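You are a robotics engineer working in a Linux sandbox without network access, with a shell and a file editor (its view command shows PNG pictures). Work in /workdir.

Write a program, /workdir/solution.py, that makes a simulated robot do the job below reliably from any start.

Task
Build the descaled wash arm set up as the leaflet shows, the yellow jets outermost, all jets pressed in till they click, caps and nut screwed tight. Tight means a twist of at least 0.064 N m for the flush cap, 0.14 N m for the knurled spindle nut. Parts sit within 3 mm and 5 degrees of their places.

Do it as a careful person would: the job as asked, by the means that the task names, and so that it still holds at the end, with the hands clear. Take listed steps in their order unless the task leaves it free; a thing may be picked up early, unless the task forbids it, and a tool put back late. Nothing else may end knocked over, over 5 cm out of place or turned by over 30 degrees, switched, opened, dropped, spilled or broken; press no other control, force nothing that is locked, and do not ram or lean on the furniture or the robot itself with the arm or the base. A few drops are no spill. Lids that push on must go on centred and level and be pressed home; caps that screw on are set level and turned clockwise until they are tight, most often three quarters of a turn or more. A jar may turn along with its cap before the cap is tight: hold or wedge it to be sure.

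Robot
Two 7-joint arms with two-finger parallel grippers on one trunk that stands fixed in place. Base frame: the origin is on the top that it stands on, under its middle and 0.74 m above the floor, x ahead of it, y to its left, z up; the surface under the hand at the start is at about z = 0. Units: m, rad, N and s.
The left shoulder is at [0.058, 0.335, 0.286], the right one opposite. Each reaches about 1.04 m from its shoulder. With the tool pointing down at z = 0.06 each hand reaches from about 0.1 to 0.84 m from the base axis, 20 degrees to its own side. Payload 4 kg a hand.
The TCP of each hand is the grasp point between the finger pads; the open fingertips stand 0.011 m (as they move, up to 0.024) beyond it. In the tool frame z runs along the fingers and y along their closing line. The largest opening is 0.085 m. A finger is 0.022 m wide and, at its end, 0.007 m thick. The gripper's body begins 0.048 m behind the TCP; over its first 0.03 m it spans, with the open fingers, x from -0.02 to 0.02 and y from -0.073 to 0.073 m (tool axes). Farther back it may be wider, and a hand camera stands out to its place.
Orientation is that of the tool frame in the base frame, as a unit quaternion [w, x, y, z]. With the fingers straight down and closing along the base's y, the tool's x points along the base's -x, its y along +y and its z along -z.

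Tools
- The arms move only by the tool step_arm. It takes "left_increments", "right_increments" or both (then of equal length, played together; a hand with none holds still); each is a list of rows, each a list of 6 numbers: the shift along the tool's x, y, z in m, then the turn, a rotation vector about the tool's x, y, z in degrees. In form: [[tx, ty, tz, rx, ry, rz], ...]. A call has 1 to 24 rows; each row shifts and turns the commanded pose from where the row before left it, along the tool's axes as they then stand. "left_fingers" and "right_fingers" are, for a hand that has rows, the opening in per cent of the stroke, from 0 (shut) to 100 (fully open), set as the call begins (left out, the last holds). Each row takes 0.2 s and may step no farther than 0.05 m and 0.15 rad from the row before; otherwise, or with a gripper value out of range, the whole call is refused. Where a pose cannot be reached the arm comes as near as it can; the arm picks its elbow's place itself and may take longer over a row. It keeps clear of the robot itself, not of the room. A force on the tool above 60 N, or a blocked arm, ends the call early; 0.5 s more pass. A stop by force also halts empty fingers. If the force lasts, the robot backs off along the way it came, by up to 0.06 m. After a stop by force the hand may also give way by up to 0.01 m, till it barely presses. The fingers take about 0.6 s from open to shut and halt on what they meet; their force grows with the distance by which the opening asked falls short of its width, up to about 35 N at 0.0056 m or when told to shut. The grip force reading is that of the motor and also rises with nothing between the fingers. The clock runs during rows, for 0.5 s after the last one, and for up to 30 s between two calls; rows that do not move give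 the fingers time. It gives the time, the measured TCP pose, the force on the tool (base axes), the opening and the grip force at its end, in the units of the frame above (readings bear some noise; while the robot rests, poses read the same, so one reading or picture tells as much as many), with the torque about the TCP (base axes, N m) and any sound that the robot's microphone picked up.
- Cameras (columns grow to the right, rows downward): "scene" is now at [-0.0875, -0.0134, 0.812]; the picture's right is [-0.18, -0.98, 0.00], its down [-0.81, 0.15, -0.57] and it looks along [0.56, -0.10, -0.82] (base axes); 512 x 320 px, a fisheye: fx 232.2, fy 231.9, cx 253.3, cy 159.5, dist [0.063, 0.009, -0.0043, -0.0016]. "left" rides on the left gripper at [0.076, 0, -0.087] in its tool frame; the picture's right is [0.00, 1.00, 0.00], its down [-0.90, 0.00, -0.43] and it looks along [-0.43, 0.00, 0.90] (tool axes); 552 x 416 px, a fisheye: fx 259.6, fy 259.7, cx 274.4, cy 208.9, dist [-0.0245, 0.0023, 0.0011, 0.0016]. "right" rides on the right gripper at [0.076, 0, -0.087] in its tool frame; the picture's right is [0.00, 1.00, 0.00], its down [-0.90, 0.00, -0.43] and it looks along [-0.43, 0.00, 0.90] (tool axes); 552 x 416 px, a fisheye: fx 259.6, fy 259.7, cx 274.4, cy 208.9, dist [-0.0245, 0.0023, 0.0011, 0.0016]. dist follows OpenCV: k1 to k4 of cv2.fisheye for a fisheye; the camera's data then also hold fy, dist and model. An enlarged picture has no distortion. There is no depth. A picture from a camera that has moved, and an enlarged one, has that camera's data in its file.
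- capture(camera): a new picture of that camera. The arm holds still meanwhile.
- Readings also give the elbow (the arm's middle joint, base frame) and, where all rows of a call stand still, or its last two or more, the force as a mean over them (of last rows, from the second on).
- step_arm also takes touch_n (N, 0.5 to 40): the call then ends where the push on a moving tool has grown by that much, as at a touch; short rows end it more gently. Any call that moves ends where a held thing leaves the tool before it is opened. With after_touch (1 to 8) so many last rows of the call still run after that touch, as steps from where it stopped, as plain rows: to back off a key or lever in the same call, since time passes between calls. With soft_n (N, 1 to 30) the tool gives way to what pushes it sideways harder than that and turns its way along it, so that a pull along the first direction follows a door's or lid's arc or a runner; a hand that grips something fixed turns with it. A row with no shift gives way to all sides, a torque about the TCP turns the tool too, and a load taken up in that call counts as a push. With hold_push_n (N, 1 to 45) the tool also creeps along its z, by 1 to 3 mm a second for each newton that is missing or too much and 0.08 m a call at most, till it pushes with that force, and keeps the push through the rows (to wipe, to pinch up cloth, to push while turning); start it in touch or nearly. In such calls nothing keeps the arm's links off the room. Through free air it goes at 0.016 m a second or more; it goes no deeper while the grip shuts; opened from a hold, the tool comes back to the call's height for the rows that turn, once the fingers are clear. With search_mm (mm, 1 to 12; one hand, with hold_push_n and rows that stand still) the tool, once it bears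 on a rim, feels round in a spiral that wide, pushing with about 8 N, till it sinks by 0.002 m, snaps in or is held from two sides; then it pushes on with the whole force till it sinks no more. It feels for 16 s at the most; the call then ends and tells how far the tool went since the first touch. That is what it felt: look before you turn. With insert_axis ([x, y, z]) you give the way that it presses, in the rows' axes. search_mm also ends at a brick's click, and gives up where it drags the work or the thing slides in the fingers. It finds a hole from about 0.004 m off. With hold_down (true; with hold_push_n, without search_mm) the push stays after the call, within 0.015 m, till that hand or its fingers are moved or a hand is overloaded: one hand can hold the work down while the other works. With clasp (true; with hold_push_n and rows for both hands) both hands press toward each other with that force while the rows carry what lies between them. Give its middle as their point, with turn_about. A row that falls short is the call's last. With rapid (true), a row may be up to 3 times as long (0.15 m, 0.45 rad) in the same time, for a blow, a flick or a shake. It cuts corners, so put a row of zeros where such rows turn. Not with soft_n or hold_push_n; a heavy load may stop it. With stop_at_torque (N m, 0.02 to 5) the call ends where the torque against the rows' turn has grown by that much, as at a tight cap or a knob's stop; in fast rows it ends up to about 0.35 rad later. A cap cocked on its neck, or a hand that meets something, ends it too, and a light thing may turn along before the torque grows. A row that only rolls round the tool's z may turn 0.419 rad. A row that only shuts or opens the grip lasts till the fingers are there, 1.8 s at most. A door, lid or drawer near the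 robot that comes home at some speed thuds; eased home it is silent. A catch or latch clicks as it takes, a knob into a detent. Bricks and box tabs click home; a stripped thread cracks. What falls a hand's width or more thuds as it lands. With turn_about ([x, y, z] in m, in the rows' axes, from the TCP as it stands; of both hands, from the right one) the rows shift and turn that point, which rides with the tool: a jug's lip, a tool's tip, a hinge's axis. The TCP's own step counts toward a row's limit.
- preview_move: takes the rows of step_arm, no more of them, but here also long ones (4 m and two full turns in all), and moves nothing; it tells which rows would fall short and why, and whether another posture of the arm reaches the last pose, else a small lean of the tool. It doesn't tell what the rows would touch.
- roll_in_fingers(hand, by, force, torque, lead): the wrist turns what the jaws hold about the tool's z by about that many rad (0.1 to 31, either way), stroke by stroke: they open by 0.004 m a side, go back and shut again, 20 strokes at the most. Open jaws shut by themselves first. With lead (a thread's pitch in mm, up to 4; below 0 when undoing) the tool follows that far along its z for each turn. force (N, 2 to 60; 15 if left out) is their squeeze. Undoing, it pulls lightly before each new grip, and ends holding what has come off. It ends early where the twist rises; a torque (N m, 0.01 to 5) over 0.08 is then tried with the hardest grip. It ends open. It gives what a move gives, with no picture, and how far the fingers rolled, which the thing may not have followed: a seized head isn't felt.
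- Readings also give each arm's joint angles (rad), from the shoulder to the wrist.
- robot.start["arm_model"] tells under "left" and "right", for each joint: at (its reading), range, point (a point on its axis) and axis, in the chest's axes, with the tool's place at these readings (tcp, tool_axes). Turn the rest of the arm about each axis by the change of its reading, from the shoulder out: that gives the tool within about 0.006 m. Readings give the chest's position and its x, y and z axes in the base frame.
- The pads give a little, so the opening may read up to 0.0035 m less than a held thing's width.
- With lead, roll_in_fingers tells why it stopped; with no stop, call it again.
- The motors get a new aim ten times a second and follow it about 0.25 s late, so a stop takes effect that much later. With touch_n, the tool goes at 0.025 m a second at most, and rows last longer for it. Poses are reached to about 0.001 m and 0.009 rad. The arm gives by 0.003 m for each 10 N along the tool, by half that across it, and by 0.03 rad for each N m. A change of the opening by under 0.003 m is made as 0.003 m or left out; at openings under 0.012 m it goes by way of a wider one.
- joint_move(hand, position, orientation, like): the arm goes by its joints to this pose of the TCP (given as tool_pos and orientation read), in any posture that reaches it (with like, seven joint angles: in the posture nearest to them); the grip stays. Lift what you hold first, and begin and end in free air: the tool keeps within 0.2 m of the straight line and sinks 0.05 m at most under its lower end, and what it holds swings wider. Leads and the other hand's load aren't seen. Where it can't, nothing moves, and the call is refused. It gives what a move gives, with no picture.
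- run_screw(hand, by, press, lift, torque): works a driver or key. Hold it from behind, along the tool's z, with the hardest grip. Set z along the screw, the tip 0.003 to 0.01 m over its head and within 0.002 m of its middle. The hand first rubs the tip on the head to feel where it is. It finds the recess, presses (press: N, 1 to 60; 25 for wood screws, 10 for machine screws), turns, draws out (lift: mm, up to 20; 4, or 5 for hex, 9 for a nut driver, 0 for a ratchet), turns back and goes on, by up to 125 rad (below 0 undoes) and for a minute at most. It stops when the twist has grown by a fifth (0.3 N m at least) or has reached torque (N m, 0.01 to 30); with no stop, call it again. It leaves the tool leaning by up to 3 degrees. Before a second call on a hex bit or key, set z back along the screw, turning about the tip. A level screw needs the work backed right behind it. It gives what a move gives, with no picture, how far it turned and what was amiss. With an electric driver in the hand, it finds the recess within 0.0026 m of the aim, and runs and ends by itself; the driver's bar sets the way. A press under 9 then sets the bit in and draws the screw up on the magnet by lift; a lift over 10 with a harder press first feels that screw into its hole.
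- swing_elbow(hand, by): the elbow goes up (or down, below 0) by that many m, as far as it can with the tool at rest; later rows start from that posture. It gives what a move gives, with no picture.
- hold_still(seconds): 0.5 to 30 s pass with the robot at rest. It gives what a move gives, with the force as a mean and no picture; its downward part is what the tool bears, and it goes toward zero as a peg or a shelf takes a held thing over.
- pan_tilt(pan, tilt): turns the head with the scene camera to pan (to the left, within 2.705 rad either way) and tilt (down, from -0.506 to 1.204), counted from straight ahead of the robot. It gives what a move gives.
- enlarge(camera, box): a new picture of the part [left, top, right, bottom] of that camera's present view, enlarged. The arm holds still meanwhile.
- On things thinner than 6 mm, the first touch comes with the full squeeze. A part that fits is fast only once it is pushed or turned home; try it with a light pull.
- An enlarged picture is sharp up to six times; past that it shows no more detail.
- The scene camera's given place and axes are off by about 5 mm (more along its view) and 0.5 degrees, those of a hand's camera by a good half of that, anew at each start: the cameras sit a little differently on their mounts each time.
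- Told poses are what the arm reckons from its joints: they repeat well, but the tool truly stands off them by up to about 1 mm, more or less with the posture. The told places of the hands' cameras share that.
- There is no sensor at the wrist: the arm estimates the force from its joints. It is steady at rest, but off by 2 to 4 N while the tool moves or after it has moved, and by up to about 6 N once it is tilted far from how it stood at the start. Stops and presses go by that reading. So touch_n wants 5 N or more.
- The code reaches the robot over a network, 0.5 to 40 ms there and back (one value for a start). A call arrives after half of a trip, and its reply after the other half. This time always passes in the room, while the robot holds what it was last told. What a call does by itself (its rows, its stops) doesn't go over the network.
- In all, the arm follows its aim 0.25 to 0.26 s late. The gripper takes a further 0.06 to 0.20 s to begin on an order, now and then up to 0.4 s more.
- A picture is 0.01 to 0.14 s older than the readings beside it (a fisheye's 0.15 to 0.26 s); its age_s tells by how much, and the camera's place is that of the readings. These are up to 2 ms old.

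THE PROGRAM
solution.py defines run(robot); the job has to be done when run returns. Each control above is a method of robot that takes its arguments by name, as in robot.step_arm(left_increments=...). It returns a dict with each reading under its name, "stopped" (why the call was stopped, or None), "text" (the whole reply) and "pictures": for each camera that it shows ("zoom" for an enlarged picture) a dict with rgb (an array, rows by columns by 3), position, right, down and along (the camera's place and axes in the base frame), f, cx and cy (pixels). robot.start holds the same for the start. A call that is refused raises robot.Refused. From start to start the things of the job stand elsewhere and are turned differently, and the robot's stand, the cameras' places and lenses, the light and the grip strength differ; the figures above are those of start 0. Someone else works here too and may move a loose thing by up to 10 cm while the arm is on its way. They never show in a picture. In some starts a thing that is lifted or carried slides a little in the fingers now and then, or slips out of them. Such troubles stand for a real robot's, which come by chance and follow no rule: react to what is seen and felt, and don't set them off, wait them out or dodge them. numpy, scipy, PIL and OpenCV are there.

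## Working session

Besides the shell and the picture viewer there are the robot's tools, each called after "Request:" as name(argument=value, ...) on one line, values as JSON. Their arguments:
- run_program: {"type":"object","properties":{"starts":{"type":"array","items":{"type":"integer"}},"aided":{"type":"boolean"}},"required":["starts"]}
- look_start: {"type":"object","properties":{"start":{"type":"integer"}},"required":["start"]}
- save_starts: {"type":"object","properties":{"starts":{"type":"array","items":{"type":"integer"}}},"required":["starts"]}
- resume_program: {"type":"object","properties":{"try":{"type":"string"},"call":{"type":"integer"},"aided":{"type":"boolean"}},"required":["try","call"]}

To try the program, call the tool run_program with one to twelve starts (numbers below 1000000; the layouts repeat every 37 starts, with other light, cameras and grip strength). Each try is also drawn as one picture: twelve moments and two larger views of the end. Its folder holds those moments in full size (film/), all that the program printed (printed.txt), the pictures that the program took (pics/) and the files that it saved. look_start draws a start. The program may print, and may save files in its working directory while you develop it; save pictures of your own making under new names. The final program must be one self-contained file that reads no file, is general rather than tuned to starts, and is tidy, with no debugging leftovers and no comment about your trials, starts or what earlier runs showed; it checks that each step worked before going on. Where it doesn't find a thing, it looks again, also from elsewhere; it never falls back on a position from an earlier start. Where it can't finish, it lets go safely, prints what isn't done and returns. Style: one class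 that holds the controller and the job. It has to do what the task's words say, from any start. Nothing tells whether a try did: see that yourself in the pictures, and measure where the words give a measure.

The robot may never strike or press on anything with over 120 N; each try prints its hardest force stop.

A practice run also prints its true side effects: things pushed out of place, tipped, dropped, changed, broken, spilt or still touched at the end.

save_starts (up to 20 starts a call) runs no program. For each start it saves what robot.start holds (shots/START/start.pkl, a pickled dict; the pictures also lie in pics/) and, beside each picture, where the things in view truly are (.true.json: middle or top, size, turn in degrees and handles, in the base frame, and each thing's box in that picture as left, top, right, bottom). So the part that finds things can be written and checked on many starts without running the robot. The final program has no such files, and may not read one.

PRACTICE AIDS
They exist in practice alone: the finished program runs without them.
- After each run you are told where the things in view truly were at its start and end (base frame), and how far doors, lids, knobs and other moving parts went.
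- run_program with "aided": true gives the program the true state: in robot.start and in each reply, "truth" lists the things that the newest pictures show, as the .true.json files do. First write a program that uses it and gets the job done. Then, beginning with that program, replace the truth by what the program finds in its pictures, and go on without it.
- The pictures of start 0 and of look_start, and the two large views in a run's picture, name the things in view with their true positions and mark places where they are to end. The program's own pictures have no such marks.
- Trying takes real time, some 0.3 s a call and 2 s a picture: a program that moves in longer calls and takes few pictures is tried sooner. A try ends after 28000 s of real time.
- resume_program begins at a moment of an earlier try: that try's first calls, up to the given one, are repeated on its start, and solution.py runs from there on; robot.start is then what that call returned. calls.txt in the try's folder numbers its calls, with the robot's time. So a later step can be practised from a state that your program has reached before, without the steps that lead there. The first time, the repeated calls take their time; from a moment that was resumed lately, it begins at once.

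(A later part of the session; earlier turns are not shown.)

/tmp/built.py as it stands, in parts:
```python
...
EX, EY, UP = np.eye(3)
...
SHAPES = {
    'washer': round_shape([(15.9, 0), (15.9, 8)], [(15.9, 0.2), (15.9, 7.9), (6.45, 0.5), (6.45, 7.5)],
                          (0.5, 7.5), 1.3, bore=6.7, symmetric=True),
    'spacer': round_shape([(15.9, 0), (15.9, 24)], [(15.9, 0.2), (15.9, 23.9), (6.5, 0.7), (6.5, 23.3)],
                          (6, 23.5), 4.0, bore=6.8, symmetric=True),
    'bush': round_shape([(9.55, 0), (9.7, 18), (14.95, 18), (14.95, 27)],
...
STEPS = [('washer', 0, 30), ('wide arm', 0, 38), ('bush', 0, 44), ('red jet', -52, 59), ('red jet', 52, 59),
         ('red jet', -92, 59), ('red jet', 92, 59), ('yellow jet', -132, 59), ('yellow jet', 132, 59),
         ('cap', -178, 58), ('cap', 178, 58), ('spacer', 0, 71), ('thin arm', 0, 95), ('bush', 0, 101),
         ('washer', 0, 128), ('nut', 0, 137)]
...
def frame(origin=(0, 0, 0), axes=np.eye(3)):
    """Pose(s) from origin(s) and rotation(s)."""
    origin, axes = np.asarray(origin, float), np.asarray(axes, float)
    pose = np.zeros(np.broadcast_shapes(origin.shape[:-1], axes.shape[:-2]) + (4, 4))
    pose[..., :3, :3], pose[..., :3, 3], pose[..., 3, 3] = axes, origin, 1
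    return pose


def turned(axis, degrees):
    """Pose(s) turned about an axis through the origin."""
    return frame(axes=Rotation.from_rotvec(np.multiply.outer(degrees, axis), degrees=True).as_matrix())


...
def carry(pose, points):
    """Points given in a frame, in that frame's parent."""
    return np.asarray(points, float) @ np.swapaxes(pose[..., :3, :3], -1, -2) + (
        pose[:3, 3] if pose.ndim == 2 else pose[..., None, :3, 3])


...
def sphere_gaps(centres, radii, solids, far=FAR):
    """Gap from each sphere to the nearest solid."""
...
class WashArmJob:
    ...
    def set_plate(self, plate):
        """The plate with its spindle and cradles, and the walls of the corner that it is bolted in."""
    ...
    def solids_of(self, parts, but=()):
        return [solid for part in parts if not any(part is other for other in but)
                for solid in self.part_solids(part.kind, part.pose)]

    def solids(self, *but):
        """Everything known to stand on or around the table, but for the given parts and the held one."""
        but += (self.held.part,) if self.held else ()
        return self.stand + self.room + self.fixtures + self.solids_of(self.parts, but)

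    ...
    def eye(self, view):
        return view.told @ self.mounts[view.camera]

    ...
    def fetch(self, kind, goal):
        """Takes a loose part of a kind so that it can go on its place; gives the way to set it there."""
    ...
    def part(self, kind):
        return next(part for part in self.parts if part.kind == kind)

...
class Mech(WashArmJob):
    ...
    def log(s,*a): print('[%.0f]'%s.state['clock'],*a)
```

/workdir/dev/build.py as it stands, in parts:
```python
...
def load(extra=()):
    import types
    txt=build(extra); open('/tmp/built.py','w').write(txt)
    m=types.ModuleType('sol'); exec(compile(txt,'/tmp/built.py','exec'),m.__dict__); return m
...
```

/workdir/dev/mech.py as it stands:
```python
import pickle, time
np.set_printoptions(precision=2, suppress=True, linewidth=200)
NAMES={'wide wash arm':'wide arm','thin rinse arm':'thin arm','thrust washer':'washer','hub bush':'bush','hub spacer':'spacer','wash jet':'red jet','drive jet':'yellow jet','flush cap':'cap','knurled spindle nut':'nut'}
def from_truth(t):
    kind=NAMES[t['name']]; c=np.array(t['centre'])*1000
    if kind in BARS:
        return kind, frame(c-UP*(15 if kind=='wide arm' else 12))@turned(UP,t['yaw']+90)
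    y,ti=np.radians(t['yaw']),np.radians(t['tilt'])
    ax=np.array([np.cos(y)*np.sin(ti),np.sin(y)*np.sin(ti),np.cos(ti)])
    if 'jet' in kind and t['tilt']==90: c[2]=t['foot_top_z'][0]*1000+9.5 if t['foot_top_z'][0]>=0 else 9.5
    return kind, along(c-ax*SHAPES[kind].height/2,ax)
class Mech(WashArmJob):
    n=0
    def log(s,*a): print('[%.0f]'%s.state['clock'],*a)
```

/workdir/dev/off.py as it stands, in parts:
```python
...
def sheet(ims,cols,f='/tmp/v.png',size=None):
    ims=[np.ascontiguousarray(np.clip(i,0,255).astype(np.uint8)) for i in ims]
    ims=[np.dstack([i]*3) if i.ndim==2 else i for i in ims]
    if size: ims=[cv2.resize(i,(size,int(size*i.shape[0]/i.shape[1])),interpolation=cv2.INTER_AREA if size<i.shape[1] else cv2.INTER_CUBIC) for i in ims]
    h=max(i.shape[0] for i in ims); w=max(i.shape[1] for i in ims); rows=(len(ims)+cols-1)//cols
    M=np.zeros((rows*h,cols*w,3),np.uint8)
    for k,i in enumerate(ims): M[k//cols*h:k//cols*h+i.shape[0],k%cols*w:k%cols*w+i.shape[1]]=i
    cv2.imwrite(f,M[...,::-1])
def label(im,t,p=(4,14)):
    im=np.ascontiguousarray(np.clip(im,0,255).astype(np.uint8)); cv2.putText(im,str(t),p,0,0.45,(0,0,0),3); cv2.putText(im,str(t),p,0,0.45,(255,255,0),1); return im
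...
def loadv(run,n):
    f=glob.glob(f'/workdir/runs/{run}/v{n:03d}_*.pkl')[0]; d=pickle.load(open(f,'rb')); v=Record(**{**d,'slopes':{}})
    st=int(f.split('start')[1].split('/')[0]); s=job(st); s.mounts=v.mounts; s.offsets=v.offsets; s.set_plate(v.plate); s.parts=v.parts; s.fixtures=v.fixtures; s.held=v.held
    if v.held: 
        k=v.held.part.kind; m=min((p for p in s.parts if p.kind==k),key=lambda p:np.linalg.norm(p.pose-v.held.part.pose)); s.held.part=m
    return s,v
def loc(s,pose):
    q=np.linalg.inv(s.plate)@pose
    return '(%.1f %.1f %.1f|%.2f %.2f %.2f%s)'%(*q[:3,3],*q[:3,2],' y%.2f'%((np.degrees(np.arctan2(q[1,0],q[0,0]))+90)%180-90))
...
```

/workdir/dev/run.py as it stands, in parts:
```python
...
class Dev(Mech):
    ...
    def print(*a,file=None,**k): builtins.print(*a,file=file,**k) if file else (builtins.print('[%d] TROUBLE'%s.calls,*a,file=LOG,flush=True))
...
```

```bash
cd /workdir; cat > dev/mc.py <<'E'
"""Offline Monte Carlo of the fetch planner. usage: mc.py first last out [kinds]"""
from off import *
import sys, os
FILES=[f for f in sorted(glob.glob('/workdir/runs/0[34]*/state_*.pkl')) if os.path.exists('/workdir/shots/%s/start.pkl'%f.split('start')[1].split('/')[0])]
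class Sim(Mech):
    moves=0
    def take(s,part,way): s.attempt=way; s.held=Record(hand=way.hand,part=part,grip=None,pinched=way.grip.style[0]=='pinch'); s.trace.append('%s:%s'%(part.kind,way.grip.style))
    def approach(s,way): s.attempt=way
    def settle(s,*a): pass
    def aim(s,*a): pass
    def over(s,*a): pass
    def lower(s,*a): pass
    def release(s,way):
        p=s.held.part; s.held=None; s.moves+=1
        pose=way.spin
        if abs(pose[2,2])<0.5:
            pose=frame(pose[:3,3]+np.append(s.rng.normal(0,1.5,2),0),turned(UP,s.rng.normal(0,3))[:3,:3]@pose[:3,:3])
        p.pose=pose; s.trace.append('->'+loc(s,pose))
    def locate(s,*a,**k): pass
    def search(s,*a,**k): pass
def case(seed,kinds=None):
    rng=np.random.default_rng(seed)
    while True:
        f=FILES[rng.integers(len(FILES))]; st=int(f.split('start')[1].split('/')[0]); d=pickle.load(open(f,'rb'))
        done=sum(p.placed for p in d['parts'])
        if done<16 and STEPS[done][0] in SHAPES and (not kinds or STEPS[done][0] in kinds) and any(p.kind==STEPS[done][0] and not p.placed for p in d['parts']): break
    s=Sim(Record(start=pickle.load(open(f'/workdir/shots/{st}/start.pkl','rb')))); s.__dict__.update(d); s.set_plate(s.plate); s.done=done; s.rng=rng; s.trace=[]
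    s.fixtures=[relax(x) for x in s.fixtures]
    kind,y,z=STEPS[done]; loose=[p for p in s.parts if p.kind==kind and not p.placed]; part=loose[rng.integers(len(loose))]
    s.parts=[p for p in s.parts if p is part or not any(p is q for q in loose)]
    sh=SHAPES[kind]; sol=[x for x in s.solids(part) if x.high[2]>1]
    real=[Record(**{**x.__dict__,'half':x.half-(4,0,0)}) if k==0 else x for k,x in enumerate(s.fixtures)]
    sol=[x for x in s.stand+s.room+real+s.solids_of(s.parts,[part]) if x.high[2]>1]
    zs=np.linspace(0,sh.height,8); r,h=np.transpose(sh.profile); around=turned(UP,np.arange(0,360,22.5))[:,:3,0]
    skin=np.vstack([np.interp(q,h,r)*around+q*UP for q in zs]+[sh.rings.reshape(-1,3),np.outer(zs,UP)])
    while True:
        how=rng.choice(['up','down','lie'],p={'washer':(1,0,0),'spacer':(.5,0,.5),'cap':(.35,.35,.3),'nut':(.4,.1,.5),'bush':(.2,.4,.4)}.get(kind,(.05,0,.95)))
        base={'up':np.eye(4),'down':frame(sh.height*UP)@turned(EX,180),'lie':frame((-sh.height/2,0,sh.radius))@turned(EY,90)}[how]
        p=np.array([rng.uniform(-190,330),rng.uniform(-450,450),0]); yaw=rng.uniform(0,360)
        level=rng.choice([0,0,0,5,8.5,10])
        def at(p): return s.plate@frame(p+(0,0,level+0.05))@turned(UP,yaw)@base
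        def gap(p): return sphere_gaps(carry(at(p),skin),0,sol).min()
        def held(p): return level==0 or sphere_gaps(carry(s.plate,p+(0,0,level-0.5))[None],0,sol)[0]<0
        if gap(p)<0 or not held(p): continue
        lp=carry(np.linalg.inv(frame(s.fixtures[0].centre,s.fixtures[0].axes)),carry(s.plate,p))
        if lp[0]>0 and abs(lp[1])<215: continue
        touch=rng.random()<0.4
        if touch:
            step=turned(UP,rng.uniform(0,360))[:3,0]
            for _ in range(150):
                if gap(p+step)<0 or not held(p+step): break
                p=p+step
            else: continue
            if not held(p+step): touch=False
        break
    part.pose=at(p); s.info='%d %s %s %s %s %s'%(seed,f.split('runs/')[1][:-4],kind,how,'TOUCH' if touch else 'free',loc(s,part.pose)); s.target=part
    return s,kind,s.goal(y,z)
def relax(x): return x
def trial(seed,kinds=None):
    s,kind,goal=case(seed,kinds); t=time.time(); ok=False; s.setbacks=[]
    for k in range(2):
        try: s.attempt=None; s.fetch(kind,goal); ok=True; break
        except Trouble:
            s.setbacks=s.setbacks+[s.attempt] if s.attempt else []
            if not s.moves: break
    return '%s %d %.0fs %s %s'%('ok' if ok else 'FAIL',s.moves,time.time()-t,s.info,' '.join(s.trace[:8]) if not ok or s.moves>2 else '')
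if __name__=='__main__':
    seeds=range(int(sys.argv[1]),int(sys.argv[2])) if sys.argv[1].isdigit() else [int(l.split()[3]) for l in open(sys.argv[1])][int(sys.argv[2])::2]
    with open(sys.argv[3],'w') as out:
        for seed in seeds: print(trial(seed,sys.argv[4:]),file=out,flush=True)
E
mkdir -p mc; (timeout 540 ./pp dev/mc.py 0 1000 mc/a0.txt & timeout 540 ./pp dev/mc.py 1000 2000 mc/a1.txt; wait); cat mc/a?.txt | awk '{print $1,$2}' | sort | uniq -c; grep -h FAIL mc/a?.txt | cut -c1-200
```

```text
     25 FAIL 0
      3 FAIL 1
     59 FAIL 10
    264 ok 0
    181 ok 1
      1 ok 2
FAIL 0 0s 7 037_start60/state_1207 nut lie TOUCH (-190.5 299.6 15.9|0.29 -0.96 0.00 y-73.06) 
FAIL 0 3s 11 031_start14/state_1101 bush down free (122.8 -424.2 27.1|0.00 -0.00 -1.00 y53.25) 
FAIL 10 11s 12 033_start24/state_1211 nut lie TOUCH (-124.9 -370.4 16.0|-0.59 0.81 0.00 y-54.04) nut:('pinch', 210, 45, -3.5, 1.5) ->(168.5 -465.7 15.9|0.84 0.55 0.00 y33.04) nut:(105, 0) ->(189.0 -45
FAIL 0 0s 20 037_start59/state_0679 red jet lie TOUCH (-38.1 6.6 9.6|-0.84 0.54 0.00 y-32.70) 
FAIL 10 9s 33 037_start56/state_1188 nut lie free (-79.2 432.8 16.0|-0.97 -0.24 0.00 y13.82) nut:(135, 0) ->(161.4 447.5 15.9|-0.04 1.00 0.00 y-87.60) nut:(90, 0) ->(201.3 428.8 15.9|-0.08 1.00 0.00 y
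FAIL 10 11s 38 031_start23/state_1023 cap down free (21.4 -253.8 26.5|-0.00 -0.00 -1.00 y-60.19) cap:(135, 0) ->(184.9 -168.3 14.1|-0.50 0.87 0.00 y-60.09) cap:(105, 0) ->(125.7 -145.2 14.1|-0.90 0.44
FAIL 10 8s 52 042_start28/state_0944 cap down free (207.9 -384.7 18.1|0.00 0.00 -1.00 y-0.55) cap:(135, 0) ->(234.9 -427.2 14.1|0.53 0.85 0.00 y58.32) cap:(90, 0) ->(232.9 -428.1 14.1|0.50 0.86 0.00 y
FAIL 10 12s 54 031_start6/state_0964 cap down free (-102.5 -399.9 18.1|0.00 -0.00 -1.00 y38.23) cap:(135, 0) ->(123.1 -229.5 14.1|-0.47 0.88 0.00 y-62.17) cap:(105, 0) ->(123.0 -229.3 14.1|-0.54 0.84 
FAIL 10 8s 55 042_start28/state_0944 cap lie free (-67.5 -243.3 14.2|-1.00 0.05 0.00 y-2.61) cap:('pinch', 195, 45, 0, 1.5) ->(-137.2 -131.0 14.1|-0.41 -0.91 0.00 y65.62) cap:(105, 1) ->(252.9 227.0 1
FAIL 0 0s 62 033_start16/state_1353 nut lie TOUCH (-202.0 -255.8 16.0|-0.36 0.93 0.00 y-69.17) 
FAIL 10 10s 79 031_start13/state_1158 nut lie free (206.7 -400.2 16.0|-0.58 -0.82 0.00 y54.65) nut:(90, 1) ->(208.4 -451.8 15.9|-0.91 -0.42 0.00 y24.70) nut:(90, 1) ->(246.8 -454.6 15.9|-0.82 -0.57 0.
FAIL 0 0s 81 031_start12/state_0424 red jet lie free (14.3 -77.5 19.6|0.34 0.94 0.00 y69.97) 
FAIL 10 13s 82 037_start42/state_1294 nut down free (192.6 -38.0 27.0|0.00 0.00 -1.00 y-85.53) nut:(150, 0) ->(235.5 152.4 15.9|0.59 0.81 0.00 y53.97) nut:(105, 0) ->(234.1 150.2 15.9|0.40 0.92 0.00 y
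FAIL 10 8s 85 037_start60/state_0858 cap down free (-97.6 22.9 18.1|0.00 -0.00 -1.00 y51.36) cap:(150, 0) ->(-137.3 30.6 14.1|-0.52 -0.86 0.00 y58.77) cap:(120, 0) ->(-134.3 3.2 14.1|-0.89 -0.45 0.00 
FAIL 10 13s 92 033_start16/state_1353 nut lie free (-64.7 -183.3 16.0|0.94 0.35 0.00 y20.33) nut:(105, 1) ->(131.1 -204.8 15.9|0.85 0.53 0.00 y32.03) nut:(90, 0) ->(131.0 -205.3 15.9|0.85 0.53 0.00 y3
FAIL 0 0s 95 033_start20/state_0960 cap up TOUCH (16.4 -127.9 10.1|0.00 0.00 1.00 y-8.37) 
FAIL 10 10s 101 031_start6/state_0964 cap lie free (255.1 -225.7 14.1|-0.91 -0.41 0.00 y24.32) cap:(75, 1) ->(269.4 -281.2 14.1|-1.00 -0.07 0.00 y3.94) cap:(90, 1) ->(269.4 -279.5 14.1|-1.00 -0.04 0.0
FAIL 10 8s 105 031_start5/state_0994 cap lie free (-132.5 0.6 14.1|-0.80 0.61 0.00 y-37.28) cap:(90, 1) ->(-131.0 -22.1 14.1|-0.88 0.47 0.00 y-28.26) cap:(90, 1) ->(-130.6 -28.0 14.1|-0.89 0.45 0.00 y
FAIL 10 12s 133 042_start28/state_1260 nut lie free (176.9 -252.0 24.4|-0.73 -0.69 0.00 y43.38) nut:(90, 1) ->(186.1 -152.3 15.9|-0.62 -0.78 0.00 y51.45) nut:(90, 1) ->(185.9 -150.8 15.9|-0.39 -0.92 0
FAIL 10 13s 138 033_start40/state_1079 nut lie free (239.7 -83.8 16.0|-0.70 0.71 0.00 y-45.61) nut:(90, 0) ->(244.4 -70.0 15.9|-0.41 0.91 0.00 y-65.88) nut:(90, 0) ->(245.7 -68.2 15.9|-0.52 0.86 0.00 
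FAIL 10 10s 150 037_start60/state_0858 cap down free (259.6 -375.5 18.1|-0.00 -0.00 -1.00 y-9.06) cap:(135, 0) ->(252.5 -396.1 14.1|0.87 -0.49 0.00 y-29.20) cap:(90, 1) ->(254.9 -397.4 14.1|0.84 -0.54
FAIL 0 0s 151 037_start43/state_0539 red jet lie TOUCH (-236.7 -36.7 9.6|-0.13 0.99 0.00 y-82.69) 
FAIL 0 0s 154 031_start6/state_0677 red jet lie TOUCH (407.7 213.9 9.5|-0.94 0.33 0.00 y-19.21) 
FAIL 10 9s 159 037_start56/state_1188 nut lie TOUCH (-136.1 -225.1 16.0|0.11 0.99 0.00 y83.81) nut:('pinch', 255, 60, 0, 4.5) ->(193.2 -436.5 15.9|0.87 -0.49 0.00 y-29.44) nut:(105, 0) ->(189.8 -435.6
FAIL 10 13s 177 033_start10/state_0900 cap down free (90.2 288.7 26.6|0.00 -0.00 -1.00 y60.54) cap:(120, 1) ->(148.3 -415.7 14.1|-0.86 -0.51 0.00 y30.87) cap:(90, 1) ->(169.1 -414.3 14.1|-0.84 -0.54 0
FAIL 0 0s 183 042_start28/state_0454 bush down TOUCH (-83.9 399.0 27.1|0.00 -0.00 -1.00 y38.99) 
FAIL 0 0s 198 033_start15/state_0865 cap down free (-30.8 128.8 28.1|-0.00 -0.00 -1.00 y-89.80) 
FAIL 10 9s 202 031_start2/state_0912 cap down free (234.2 168.7 18.1|0.00 0.00 -1.00 y-71.85) cap:(135, 0) ->(265.8 453.2 14.1|-0.56 0.83 0.00 y-55.73) cap:(90, 0) ->(263.6 450.2 14.1|-0.52 0.86 0.00 
FAIL 10 11s 217 037_start43/state_0907 cap lie free (195.0 133.3 14.2|-0.54 0.84 0.00 y-56.98) cap:('pinch', 270, 15, -7, 1.5) ->(261.3 268.6 14.1|-0.00 -1.00 0.00 y89.88) cap:(75, 1) ->(258.7 271.5 1
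FAIL 0 2s 227 033_start15/state_1074 bush down TOUCH (-50.1 -97.0 27.1|-0.00 -0.00 -1.00 y-52.99) 
FAIL 0 0s 233 031_start13/state_0905 cap down free (-132.2 -53.0 18.1|0.00 -0.00 -1.00 y53.61) 
FAIL 0 0s 235 037_start39/state_0949 cap up free (-155.5 -359.9 0.1|0.00 0.00 1.00 y-37.89) 
FAIL 10 9s 238 033_start15/state_1145 nut down free (-42.9 446.4 22.1|-0.00 -0.00 -1.00 y-86.09) nut:(135, 0) ->(145.2 453.1 15.9|-0.49 0.87 0.00 y-60.94) nut:(105, 0) ->(165.7 450.0 15.9|-0.59 0.81 0
FAIL 10 10s 241 033_start16/state_1353 nut lie free (219.9 377.3 16.0|0.22 -0.98 0.00 y-77.51) nut:(75, 1) ->(221.4 431.3 15.9|0.10 -1.00 0.00 y-84.40) nut:(75, 1) ->(218.1 432.0 15.9|-0.02 -1.00 0.00
FAIL 10 9s 242 037_start43/state_0907 cap down TOUCH (123.2 222.7 18.1|-0.00 -0.00 -1.00 y-62.33) cap:(150, 0) ->(106.4 454.6 14.1|-0.90 0.43 0.00 y-25.50) cap:(105, 0) ->(147.8 456.5 14.1|-0.88 0.48 
FAIL 10 10s 249 037_start42/state_0939 cap lie TOUCH (218.9 -298.0 14.2|0.65 -0.76 0.00 y-49.18) cap:('pinch', 210, 15, 7, 1.5) ->(196.1 -431.6 14.1|0.54 -0.84 0.00 y-57.46) cap:(75, 1) ->(197.4 -431.
FAIL 10 12s 258 033_start18/state_0943 cap lie free (128.4 21.9 19.2|-0.71 0.70 0.00 y-44.38) cap:(105, 0) ->(128.2 -137.7 14.1|-1.00 -0.01 0.00 y0.43) cap:(105, 0) ->(129.4 -139.9 14.1|-0.99 0.11 0.0
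FAIL 10 14s 260 037_start60/state_0858 cap down free (-110.1 238.7 18.1|0.00 0.00 -1.00 y-74.88) cap:(135, 0) ->(160.9 170.5 14.1|0.01 1.00 0.00 y89.58) cap:(90, 1) ->(185.3 171.9 14.1|-0.51 0.86 0.00
FAIL 10 11s 261 033_start17/state_1168 nut lie free (270.0 -275.8 16.0|0.03 -1.00 0.00 y-88.12) nut:(75, 1) ->(264.1 -390.1 15.9|-0.11 -0.99 0.00 y83.82) nut:(90, 1) ->(260.3 -407.0 15.9|-0.04 -1.00 0
FAIL 10 10s 266 033_start15/state_0814 cap down free (29.1 -377.7 18.1|0.00 -0.00 -1.00 y23.03) cap:(135, 0) ->(239.2 -207.1 14.1|0.00 1.00 0.00 y89.79) cap:(105, 0) ->(258.0 -232.4 14.1|-0.06 1.00 0.
FAIL 10 10s 267 033_start21/state_0932 cap lie free (251.5 -133.4 14.2|0.91 -0.43 0.00 y-25.16) cap:('pinch', 210, 15, 0, 1.5) ->(211.5 -153.5 14.1|0.87 -0.48 0.00 y-28.99) cap:(90, 0) ->(211.5 -153.8
FAIL 10 13s 274 031_start14/state_0923 cap lie TOUCH (-125.6 357.7 14.2|-0.93 -0.37 0.00 y21.75) cap:(75, 1) ->(-178.3 307.4 14.1|-0.35 -0.94 0.00 y69.67) cap:(75, 1) ->(-186.0 265.8 14.1|0.71 -0.70 0
FAIL 10 9s 1006 033_start18/state_1265 nut lie free (-188.0 -83.9 16.0|0.76 -0.65 0.00 y-40.57) nut:(90, 0) ->(-189.7 -75.1 15.9|0.90 -0.44 0.00 y-25.97) nut:(90, 0) ->(-192.9 -74.5 15.9|0.86 -0.50 0.
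FAIL 10 9s 1007 031_start12/state_0946 cap lie TOUCH (217.7 222.9 14.2|0.66 0.75 0.00 y48.38) cap:('pinch', 270, 15, 0, 1.5) ->(-121.3 271.9 14.1|0.02 1.00 0.00 y88.70) cap:(105, 0) ->(-118.9 271.1 14
FAIL 1 2s 1009 037_start43/state_0539 red jet lie TOUCH (263.0 -19.4 9.6|-0.08 1.00 0.00 y-85.58) thin arm:(0, 1) ->(-120.0 -160.0 0.0|0.00 0.00 1.00 y0.00)
FAIL 0 0s 1018 037_start59/state_0679 red jet lie free (-191.8 -354.9 9.5|0.78 -0.62 0.00 y-38.66) 
FAIL 10 9s 1019 031_start7/state_0993 cap lie free (-141.6 13.6 14.2|0.91 0.42 0.00 y24.91) cap:(90, 1) ->(-141.8 14.2 14.1|0.47 0.88 0.00 y61.84) cap:(90, 1) ->(-139.7 11.8 14.1|-0.06 1.00 0.00 y-86.
FAIL 0 0s 1025 037_start43/state_0816 yellow jet lie TOUCH (-143.1 -391.2 9.6|0.26 -0.97 0.00 y-74.80) 
FAIL 1 3s 1030 033_start10/state_0900 cap down free (194.6 -187.8 18.1|0.00 -0.00 -1.00 y66.29) thin arm:(0, 0) ->(0.0 -420.0 0.0|0.00 0.00 1.00 y-90.00)
FAIL 10 12s 1046 031_start10/state_0950 cap lie free (-58.5 -181.8 14.2|-0.08 -1.00 0.00 y85.34) cap:(60, 1) ->(70.5 -420.7 14.1|-0.99 0.11 0.00 y-6.24) cap:(105, 0) ->(69.0 -419.9 14.1|-1.00 0.01 0.0
FAIL 0 3s 1057 037_start51/state_1116 bush down free (183.3 -398.0 27.1|-0.00 -0.00 -1.00 y-26.58) 
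FAIL 10 12s 1061 042_start28/state_1260 nut lie free (217.6 -3.3 16.0|0.71 -0.70 0.00 y-44.39) nut:(90, 1) ->(171.4 -150.9 15.9|0.43 -0.90 0.00 y-64.59) nut:(75, 1) ->(174.7 -149.2 15.9|0.47 -0.88 0.0
FAIL 10 8s 1068 031_start12/state_1194 nut lie free (31.9 247.1 24.4|0.55 -0.83 0.00 y-56.51) nut:(105, 0) ->(-112.6 351.5 15.9|-0.49 0.87 0.00 y-60.47) nut:(105, 0) ->(-112.7 351.1 15.9|-0.58 0.81 0.
FAIL 10 10s 1069 033_start20/state_0960 cap lie free (-111.8 -218.2 14.2|0.46 -0.89 0.00 y-62.65) cap:(105, 0) ->(132.2 -153.8 14.1|0.87 -0.49 0.00 y-29.37) cap:(90, 1) ->(133.3 -153.9 14.1|0.88 -0.48
FAIL 10 9s 1076 033_start17/state_0854 cap down free (-149.6 404.4 18.0|-0.00 0.00 -1.00 y56.34) cap:(135, 0) ->(238.7 410.3 14.1|-0.03 1.00 0.00 y-88.51) cap:(90, 0) ->(239.7 408.4 14.1|0.02 1.00 0.0
FAIL 10 10s 1091 033_start24/state_0923 cap lie TOUCH (-67.9 412.8 14.2|-0.86 0.51 0.00 y-30.61) cap:('pinch', 210, 30, 0, 1.5) ->(82.0 450.5 14.1|0.13 0.99 0.00 y82.48) cap:(90, 0) ->(79.2 450.6 14.1
FAIL 10 8s 1097 031_start12/state_1194 nut lie free (-73.7 -376.8 16.0|1.00 -0.01 0.00 y-0.63) nut:(75, 1) ->(-92.2 -379.6 15.9|0.99 -0.11 0.00 y-6.32) nut:(75, 1) ->(-111.7 -379.5 15.9|1.00 -0.00 0.0
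FAIL 10 12s 1099 031_start22/state_1024 cap down TOUCH (142.8 114.3 18.1|-0.00 0.00 -1.00 y26.42) cap:(150, 0) ->(266.5 -167.2 14.1|-0.49 0.87 0.00 y-60.43) cap:(105, 0) ->(265.8 -207.9 14.1|-0.46 0.8
FAIL 0 0s 1101 031_start22/state_0982 cap up free (-130.6 1.4 0.1|0.00 0.00 1.00 y33.57) 
FAIL 10 11s 1115 031_start10/state_0950 cap lie free (58.4 236.5 22.6|0.51 0.86 0.00 y59.14) cap:(90, 0) ->(137.9 172.4 14.1|0.53 0.85 0.00 y58.24) cap:(90, 0) ->(136.5 175.0 14.1|0.57 0.82 0.00 y55.2
FAIL 1 3s 1120 033_start40/state_0836 cap down free (105.2 183.5 18.1|0.00 -0.00 -1.00 y17.68) thin arm:(0, 0) ->(220.0 0.0 0.0|0.00 0.00 1.00 y0.00)
FAIL 10 14s 1121 031_start22/state_1024 cap lie free (-68.8 -63.6 14.2|0.87 0.48 0.00 y28.96) cap:(105, 0) ->(139.2 150.3 14.1|-0.03 1.00 0.00 y-88.48) cap:(105, 0) ->(140.8 150.6 14.1|-0.05 1.00 0.00
FAIL 0 0s 1123 033_start10/state_1196 nut up free (-17.9 -39.5 10.1|0.00 0.00 1.00 y-6.13) 
FAIL 10 8s 1131 033_start10/state_0949 cap down TOUCH (198.4 202.6 18.0|-0.00 0.00 -1.00 y1.29) cap:(150, 0) ->(231.6 418.1 14.1|1.00 0.05 0.00 y2.62) cap:(90, 1) ->(250.6 306.3 14.1|0.83 -0.56 0.00 y
FAIL 10 10s 1139 031_start6/state_0964 cap lie free (214.1 -284.2 22.6|0.79 0.61 0.00 y37.78) cap:(90, 0) ->(259.3 -291.9 14.1|-0.06 1.00 0.00 y-86.49) cap:(105, 0) ->(259.3 -287.2 14.1|-0.03 1.00 0.0
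FAIL 10 11s 1148 031_start10/state_1001 cap down free (-14.3 -199.5 28.0|0.00 -0.00 -1.00 y10.79) cap:(135, 0) ->(52.2 -421.7 14.1|1.00 -0.03 0.00 y-1.44) cap:(75, 1) ->(49.3 -422.2 14.1|1.00 0.04 0.0
FAIL 10 13s 1155 033_start10/state_0900 cap lie free (238.0 -93.1 14.2|-0.78 -0.63 0.00 y39.00) cap:('pinch', 330, 15, 0, 4.5) ->(210.1 -157.4 14.1|-0.84 -0.55 0.00 y33.37) cap:(90, 1) ->(209.7 -156.1
FAIL 10 8s 1157 042_start28/state_0944 cap down free (306.4 372.9 18.1|-0.00 0.00 -1.00 y74.42) cap:(135, 0) ->(260.3 373.2 14.1|0.05 1.00 0.00 y86.86) cap:(90, 0) ->(261.1 369.5 14.1|-0.02 1.00 0.00 
FAIL 10 9s 1158 037_start39/state_1002 cap down TOUCH (284.3 117.9 18.0|0.00 0.00 -1.00 y-58.84) cap:(135, 0) ->(260.4 452.3 14.1|-0.00 1.00 0.00 y-89.84) cap:(90, 0) ->(259.1 452.5 14.1|0.01 1.00 0.0
FAIL 10 10s 1159 033_start15/state_0814 cap down free (132.7 137.7 18.1|-0.00 0.00 -1.00 y1.41) cap:(150, 0) ->(243.8 -207.5 14.1|-0.49 0.87 0.00 y-60.97) cap:(105, 0) ->(265.6 -225.8 14.1|-0.40 0.92 
FAIL 10 10s 1161 033_start10/state_0900 cap lie TOUCH (-53.4 -20.3 14.2|0.40 -0.92 0.00 y-66.45) cap:('pinch', 270, 30, 0, 4.5) ->(-139.4 -169.7 14.1|-0.04 1.00 0.00 y-87.47) cap:(90, 0) ->(-138.9 -17
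FAIL 10 12s 1164 031_start23/state_1266 nut down free (209.3 -392.1 22.0|-0.00 -0.00 -1.00 y-12.59) nut:(135, 0) ->(235.4 -50.8 15.9|0.46 0.89 0.00 y62.57) nut:(105, 0) ->(233.5 -50.2 15.9|0.48 0.88 0
FAIL 10 11s 1166 031_start11/state_1131 nut lie free (-180.7 327.6 15.9|-0.68 -0.73 0.00 y46.83) nut:(75, 0) ->(-167.9 239.4 15.9|-1.00 0.01 0.00 y-0.71) nut:(105, 0) ->(-149.3 240.9 15.9|-1.00 -0.02 
FAIL 10 11s 1168 033_start10/state_0949 cap down free (231.2 -10.9 18.1|0.00 0.00 -1.00 y-47.19) cap:(150, 0) ->(265.3 -326.9 14.1|-0.53 0.85 0.00 y-57.71) cap:(105, 0) ->(263.2 -330.7 14.1|-0.51 0.86
FAIL 0 1s 1173 031_start22/state_0776 yellow jet lie free (20.7 -49.4 19.5|-0.97 -0.23 0.00 y13.26) 
FAIL 0 0s 1175 033_start20/state_1074 spacer up TOUCH (-202.0 -17.6 0.1|0.00 0.00 1.00 y-60.98) 
FAIL 0 0s 1177 031_start2/state_0855 cap down TOUCH (-170.3 -253.1 18.1|0.00 -0.00 -1.00 y10.72) 
FAIL 10 14s 1179 033_start16/state_0958 cap down free (-120.3 -59.5 18.1|0.00 -0.00 -1.00 y61.32) cap:(135, 0) ->(115.6 -226.3 14.1|0.52 0.85 0.00 y58.47) cap:(90, 0) ->(116.0 -248.4 14.1|0.48 0.88 0.
FAIL 10 11s 1194 037_start60/state_1207 nut down free (-153.1 -83.8 22.1|0.00 0.00 -1.00 y-48.51) nut:(135, 0) ->(-154.5 -151.2 15.9|-0.49 -0.87 0.00 y60.80) nut:(120, 0) ->(-153.8 -148.5 15.9|-0.54 -
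FAIL 10 16s 1199 042_start28/state_1260 nut lie TOUCH (121.0 374.0 16.0|-0.99 -0.11 0.00 y6.49) nut:('pinch', 90, 15, 3.5, 1.5) ->(185.1 186.4 15.9|-0.86 -0.52 0.00 y31.09) nut:(90, 0) ->(189.5 186.3 
FAIL 0 2s 1202 037_start39/state_1218 bush down TOUCH (-23.9 -215.1 27.1|-0.00 -0.00 -1.00 y-47.60) 
FAIL 0 0s 1205 031_start13/state_0536 red jet lie free (-130.0 366.4 9.6|0.08 1.00 0.00 y85.47) 
FAIL 10 10s 1215 031_start2/state_0855 cap down TOUCH (55.8 -227.3 18.1|0.00 -0.00 -1.00 y70.33) cap:(135, 0) ->(-134.9 -91.4 14.1|-0.52 -0.85 0.00 y58.61) cap:(90, 1) ->(-133.5 -92.1 14.1|-0.47 -0.88
FAIL 0 0s 1223 031_start11/state_0683 yellow jet lie TOUCH (-187.3 -282.4 9.6|0.47 0.88 0.00 y61.67) 
FAIL 10 15s 1227 033_start16/state_1353 nut lie free (-130.2 -284.2 16.0|-0.07 1.00 0.00 y-85.76) nut:(135, 0) ->(133.5 -230.4 15.9|0.49 0.87 0.00 y60.50) nut:(90, 0) ->(134.5 -228.4 15.9|0.45 0.89 0.
FAIL 10 8s 1228 037_start56/state_0841 cap lie free (244.4 -423.1 14.2|-0.94 0.35 0.00 y-20.20) cap:(75, 1) ->(250.3 -421.7 14.1|-0.83 0.55 0.00 y-33.61) cap:(75, 1) ->(270.5 -423.7 14.1|-0.82 0.58 0.
FAIL 0 0s 1246 037_start51/state_1256 nut up free (32.3 -30.9 10.1|0.00 0.00 1.00 y68.93) 
```

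```bash
cd /workdir; python3 - <<'E'
import json
for t in json.load(open('shots/35/pics/000_scene.true.json')) if isinstance(json.load(open('shots/35/pics/000_scene.true.json')),list) else json.load(open('shots/35/pics/000_scene.true.json'))['things']:
    if 'cap' in t['name']: print(t)
E
grep -E "spot cap|measure cap" runs/042_start35/log.txt | head -4 | cut -c1-200; grep -h "spot cap\|spot nut" runs/0[34]*/log.txt | awk '{print $4,$5,$10,$11}' | sort -k2 -n | awk '{print}' | head -20
cat > /tmp/a.py <<'E'
from off import *
import re
l=[x for x in open('/workdir/runs/042_start35/log.txt') if 'spot cap' in x]
ns=[int(n) for x in l for n in re.search(r'\[(\d+), (\d+)\]',x).groups()]
ims=[]
for n in ns+[106,107,108,109]:
    s,v=loadv('042_start35',n); ims.append(label(v.rgb,n))
sheet(ims,4,size=380)
E
./pp /tmp/a.py
```

```text
{'name': 'flush cap', 'centre': [0.32, -0.335, 0.009], 'size': [0.028, 0.028, 0.018], 'yaw': 43.0, 'tilt': 180, 'foot_top_z': [0.0, 0.018], 'box': [301, 139, 309, 148]}
{'name': 'flush cap', 'centre': [0.431, -0.386, 0.017], 'size': [0.028, 0.028, 0.018], 'yaw': -72.0, 'tilt': 0, 'foot_top_z': [0.008, 0.026]}
[159 310] spot cap 0.68 [43, 44] (59.8 -214.9 20.0|0.02 0.00 -1.00 y-0.06) TRUE (59.7 -214.9 18.0|0.00 0.00 -1.00 y-0.05)[0.0, 0.018]
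[166 326] spot cap 0.80 [45, 46] (171.1 -266.1 8.6|-0.00 -0.00 1.00 y-47.59) TRUE (170.7 -266.0 8.0|0.00 0.00 1.00 y-0.05)[0.008, 0.026]
[207 422] spot cap 0.24 [55, 56] (130.4 217.3 20.8|0.08 0.83 -0.56 y85.32) TRUE (59.7 -214.9 18.0|0.00 0.00 -1.00 y-0.05)[0.0, 0.018]
[875 1436] measure cap True sup 0.66 v[108, 109] (-133.7 126.0 14.7|-0.50 -0.87 -0.03 y60.14) TRUE (-130.2 113.8 14.0|-0.87 0.50 0.00 y-30.05)[0.0, 0.028]
nut 0.04 33.2|-0.51 -0.18
nut 0.05 22.5|0.64 0.73
nut 0.06 13.5|-0.25 -0.39
nut 0.06 16.7|0.43 0.23
nut 0.06 22.2|-0.79 -0.47
nut 0.06 24.3|0.02 0.50
nut 0.06 27.1|0.22 0.42
nut 0.06 33.0|-0.77 -0.30
nut 0.06 7.7|0.44 -0.23
nut 0.07 26.7|0.64 -0.74
nut 0.07 38.8|0.49 0.69
nut 0.08 21.0|0.18 0.95
nut 0.08 22.3|-0.05 -0.97
nut 0.09 15.9|-0.50 0.87
nut 0.09 8.1|-0.02 0.50
nut 0.10 22.6|0.17 0.76
nut 0.10 7.2|0.45 -0.03
nut 0.11 0.7|0.02 -0.02
nut 0.12 14.5|0.14 -0.90
nut 0.12 35.2|0.37 0.27
```

View /tmp/v.png

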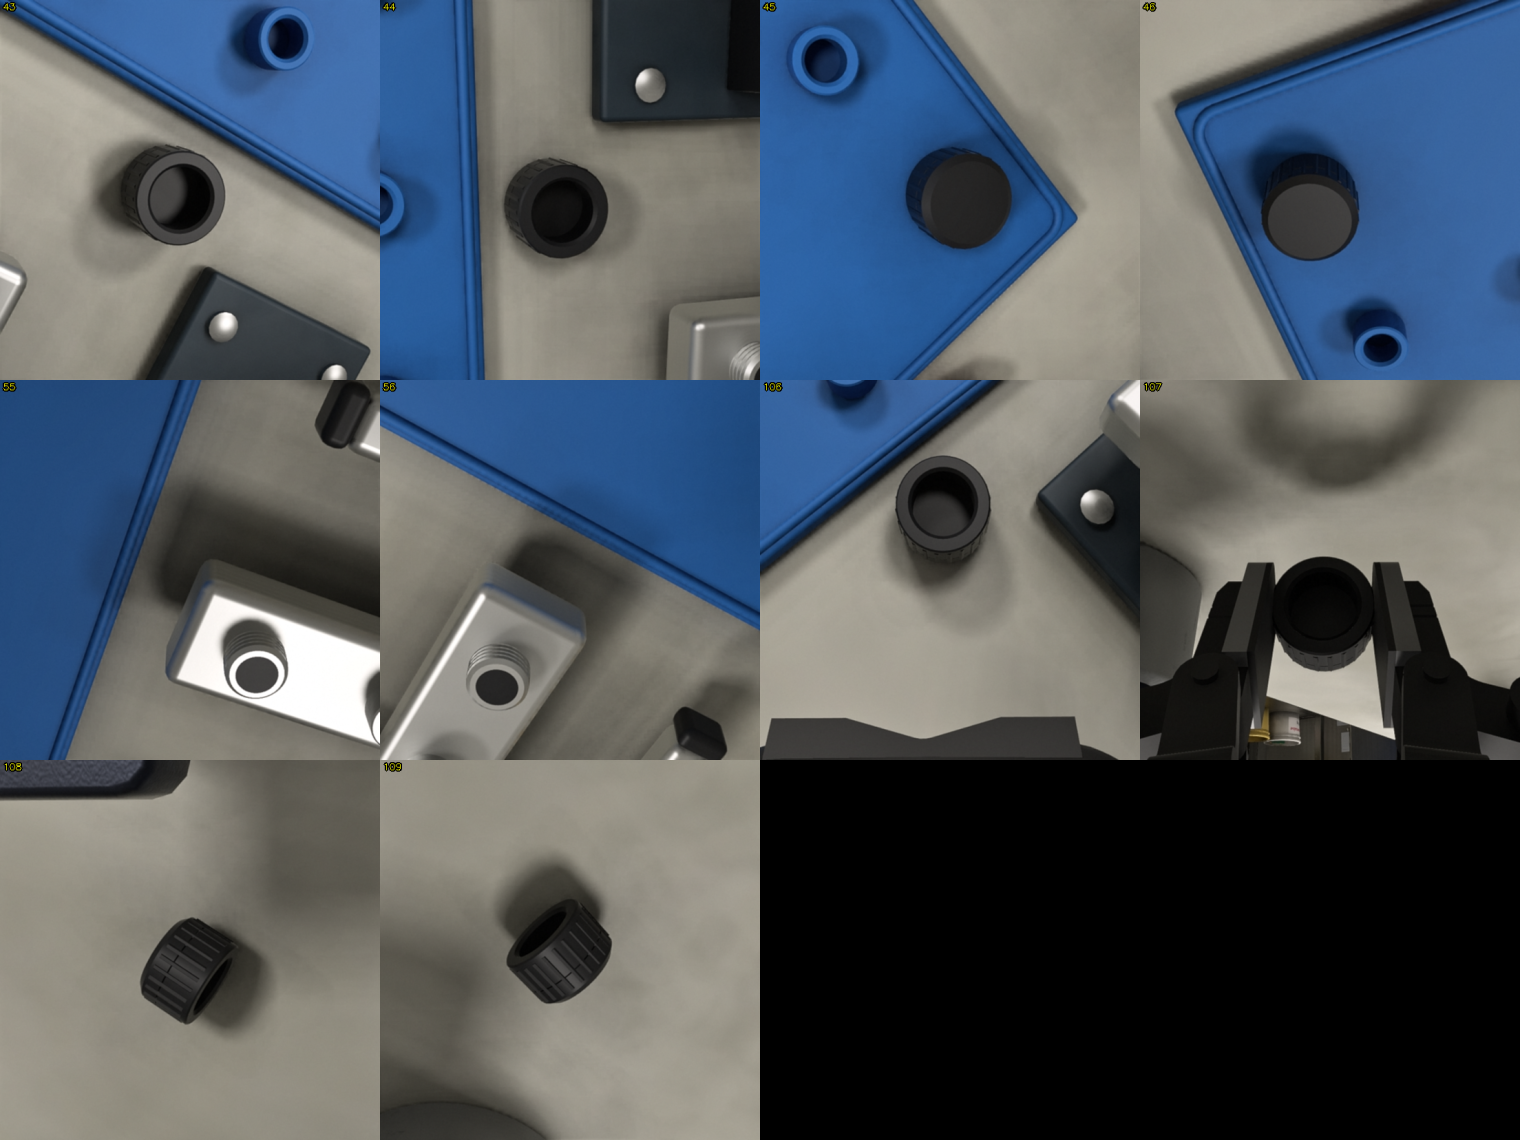

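```bash
cd /workdir; cat mc/a?.txt | sed 's/ jet/_jet/' | awk '{print $6,$7,$1,($1=="ok"?$2:"")}' | sort | uniq -c; grep -E "(spot|measure) (cap|nut) (True sup )?0\.[4-9]" runs/0[234]*/log.txt | grep -vE "\|-?0\.0[0-9] -?0\.0[0-9] 1\.00 y[-0-9.]*\) TRUE" | grep -v 042_start35 | cut -c1-190; python3 - <<'E'
import json,glob,collections
c=collections.Counter()
for d in glob.glob('/workdir/shots/*'):
    seen={}
    for f in glob.glob(d+'/pics/*.true.json'):
        j=json.load(open(f)); j=j if isinstance(j,list) else j['things']
        for t in j: seen[t['name'],tuple(t['centre'])]=t
    for t in seen.values():
        if 'tilt' in t and 'arm' not in t['name']: c[t['name'],round(t['tilt']/30)*30]+=1
for k in sorted(c): print(k,c[k])
E
```

```text
      5 bush down FAIL 
     34 bush down ok 1
     17 bush lie ok 0
     15 bush lie ok 1
     19 bush up ok 0
      1 bush up ok 1
     25 cap down FAIL 
     19 cap lie FAIL 
      3 cap up FAIL 
     17 cap up ok 0
      8 cap up ok 1
      4 nut down FAIL 
     18 nut lie FAIL 
      2 nut up FAIL 
      6 nut up ok 0
      4 nut up ok 1
      7 red_jet lie FAIL 
     79 red_jet lie ok 0
     71 red_jet lie ok 1
      1 red_jet lie ok 2
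      4 red_jet up ok 0
     12 spacer lie ok 0
      7 spacer lie ok 1
      1 spacer up FAIL 
     16 spacer up ok 0
     63 washer up ok 0
      2 washer up ok 1
      3 yellow_jet lie FAIL 
     26 yellow_jet lie ok 0
     39 yellow_jet lie ok 1
      5 yellow_jet up ok 0
runs/031_start11/log.txt:[186 391] spot cap 0.79 [51, 52] (-40.0 -87.6 6.6|-0.53 -0.00 0.84 y-7.15) TRUE (-46.2 -83.4 7.4|0.12 -0.52 0.85 y-77.10)[-0.002, 0.031]
runs/031_start13/log.txt:[195 417] spot cap 0.81 [47, 48] (42.0 -185.4 6.2|0.48 -0.00 0.88 y13.33) TRUE (50.4 -186.8 6.1|-0.43 0.18 0.88 y-23.03)[-0.002, 0.031]
runs/031_start14/log.txt:[202 407] spot nut 0.41 [53, 54] (161.8 -136.3 16.4|-1.00 -0.00 0.02 y0.00) TRUE (60.2 254.4 8.0|0.00 0.00 1.00 y44.93)[0.008, 0.03]
runs/031_start19/log.txt:[194 392] spot cap 0.79 [49, 50] (-44.5 -352.7 5.1|-0.43 -0.00 0.90 y-10.80) TRUE (-50.5 -355.5 5.8|0.34 0.25 0.91 y35.99)[-0.003, 0.03]
runs/031_start2/log.txt:[182 383] spot nut 0.76 [47, 48] (230.6 358.8 3.8|0.29 0.05 0.96 y-0.01) TRUE (232.5 362.3 4.5|0.12 -0.29 0.95 y-67.96)[-0.001, 0.031]
runs/031_start7/log.txt:[209 422] spot cap 0.71 [55, 56] (-40.6 -85.7 6.0|-0.51 -0.00 0.86 y6.03) TRUE (-44.0 -81.5 6.2|-0.12 -0.49 0.87 y75.96)[-0.002, 0.031]
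runs/033_start16/log.txt:[166 338] spot cap 0.77 [45, 46] (205.4 -369.8 6.6|0.54 0.02 0.84 y-2.15) TRUE (215.1 -369.6 7.5|-0.54 0.06 0.84 y-5.95)[-0.001, 0.031]
runs/033_start20/log.txt:[201 428] spot nut 0.74 [47, 48] (190.0 230.2 5.7|0.00 -0.33 0.94 y-59.78) TRUE (192.5 230.2 5.7|-0.22 -0.26 0.94 y49.04)[-0.002, 0.034]
runs/033_start21/log.txt:[207 416] spot nut 0.76 [55, 56] (164.2 233.2 5.6|-0.00 -0.40 0.92 y75.07) TRUE (161.2 225.0 6.0|0.30 0.28 0.91 y42.92)[-0.003, 0.035]
runs/033_start40/log.txt:[183 357] spot cap 0.76 [47, 48] (-65.5 -236.3 5.4|-0.37 0.25 0.89 y-27.13) TRUE (-69.6 -229.4 5.9|0.07 -0.43 0.90 y-81.05)[-0.003, 0.031]
runs/037_start39/log.txt:[180 371] spot nut 0.79 [47, 48] (231.1 359.1 6.5|0.29 0.04 0.96 y-4.58) TRUE (232.4 361.4 4.5|0.12 -0.29 0.95 y-67.98)[-0.001, 0.031]
runs/037_start43/log.txt:[223 485] spot nut 0.47 [59, 60] (-152.6 154.0 3.0|0.24 0.10 0.97 y0.02) TRUE (-153.7 153.6 0.0|0.00 0.00 1.00 y-0.00)[0.0, 0.022]
runs/037_start45/log.txt:[165 332] spot cap 0.78 [45, 46] (-50.2 -349.3 4.3|-0.09 -0.35 0.93 y59.81) TRUE (-54.2 -353.3 4.6|0.35 0.09 0.93 y15.09)[-0.002, 0.029]
runs/037_start46/log.txt:[194 408] spot cap 0.69 [53, 54] (41.9 -143.3 6.4|0.48 -0.00 0.88 y0.09) TRUE (42.5 -144.8 6.1|0.45 0.12 0.88 y15.10)[-0.002, 0.03]
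runs/037_start48/log.txt:[192 402] spot cap 0.77 [51, 52] (-40.1 -87.7 7.0|-0.53 -0.00 0.85 y-7.05) TRUE (-46.4 -83.1 7.4|0.12 -0.52 0.85 y-77.04)[-0.002, 0.031]
runs/037_start50/log.txt:[190 412] spot cap 0.79 [49, 50] (42.1 -185.4 5.9|0.48 0.01 0.88 y0.11) TRUE (50.4 -186.5 6.1|-0.43 0.18 0.88 y-22.89)[-0.002, 0.031]
runs/037_start56/log.txt:[219 439] spot cap 0.84 [49, 50] (-45.8 -353.3 5.2|-0.44 -0.00 0.90 y11.92) TRUE (-52.1 -355.6 5.8|0.34 0.25 0.91 y36.03)[-0.003, 0.03]
runs/039_start44/log.txt:[191 396] spot cap 0.69 [51, 52] (-40.5 -86.1 7.3|-0.51 -0.01 0.86 y-9.05) TRUE (-43.7 -81.9 6.2|-0.12 -0.49 0.87 y76.10)[-0.002, 0.031]
runs/039_start53/log.txt:[177 353] spot cap 0.77 [47, 48] (204.9 -369.4 7.7|0.54 0.03 0.84 y-4.39) TRUE (214.3 -369.3 7.5|-0.54 0.06 0.84 y-5.96)[-0.001, 0.031]
runs/039_start57/log.txt:[209 438] spot nut 0.80 [51, 52] (189.9 230.3 5.3|-0.01 -0.33 0.94 y87.75) TRUE (192.0 230.7 5.7|-0.22 -0.26 0.94 y49.04)[-0.002, 0.034]
runs/039_start58/log.txt:[174 359] spot nut 0.69 [47, 48] (163.9 234.3 6.3|0.01 -0.39 0.92 y-59.47) TRUE (161.4 225.6 6.0|0.30 0.28 0.91 y42.95)[-0.003, 0.035]
runs/039_start76/log.txt:[198 419] spot nut 0.81 [51, 52] (231.1 358.1 4.7|0.28 0.06 0.96 y26.99) TRUE (232.7 361.9 4.5|0.12 -0.29 0.95 y-68.04)[-0.001, 0.031]
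runs/039_start85/log.txt:[191 392] spot cap 0.78 [51, 52] (-39.6 -87.6 7.6|-0.54 -0.00 0.84 y8.70) TRUE (-46.2 -83.4 7.4|0.12 -0.52 0.85 y-77.06)[-0.002, 0.031]
runs/039_start87/log.txt:[199 413] spot cap 0.78 [51, 52] (41.8 -185.6 6.7|0.48 0.00 0.88 y11.80) TRUE (49.2 -186.6 6.1|-0.43 0.18 0.88 y-23.04)[-0.002, 0.031]
runs/039_start93/log.txt:[272 552] spot cap 0.83 [73, 74] (-44.7 -353.0 6.2|-0.44 0.00 0.90 y3.44) TRUE (-50.7 -355.5 5.8|0.34 0.25 0.91 y36.05)[-0.003, 0.03]
runs/042_start28/log.txt:[205 429] spot cap 0.76 [51, 52] (-42.5 -97.5 6.5|-0.46 -0.00 0.89 y-0.08) TRUE (-43.3 -94.5 6.0|-0.38 -0.25 0.89 y32.92)[-0.003, 0.031]
('drive jet', 90) 74
('flush cap', 0) 60
('flush cap', 30) 13
('flush cap', 180) 1
('hub bush', 0) 71
('hub bush', 180) 3
('hub spacer', 0) 33
('hub spacer', 30) 4
('knurled spindle nut', 0) 33
('knurled spindle nut', 30) 4
('thrust washer', 0) 68
('thrust washer', 30) 6
('wash jet', 60) 1
('wash jet', 90) 142
('wash jet', 120) 1
('wash jet', 180) 4
```

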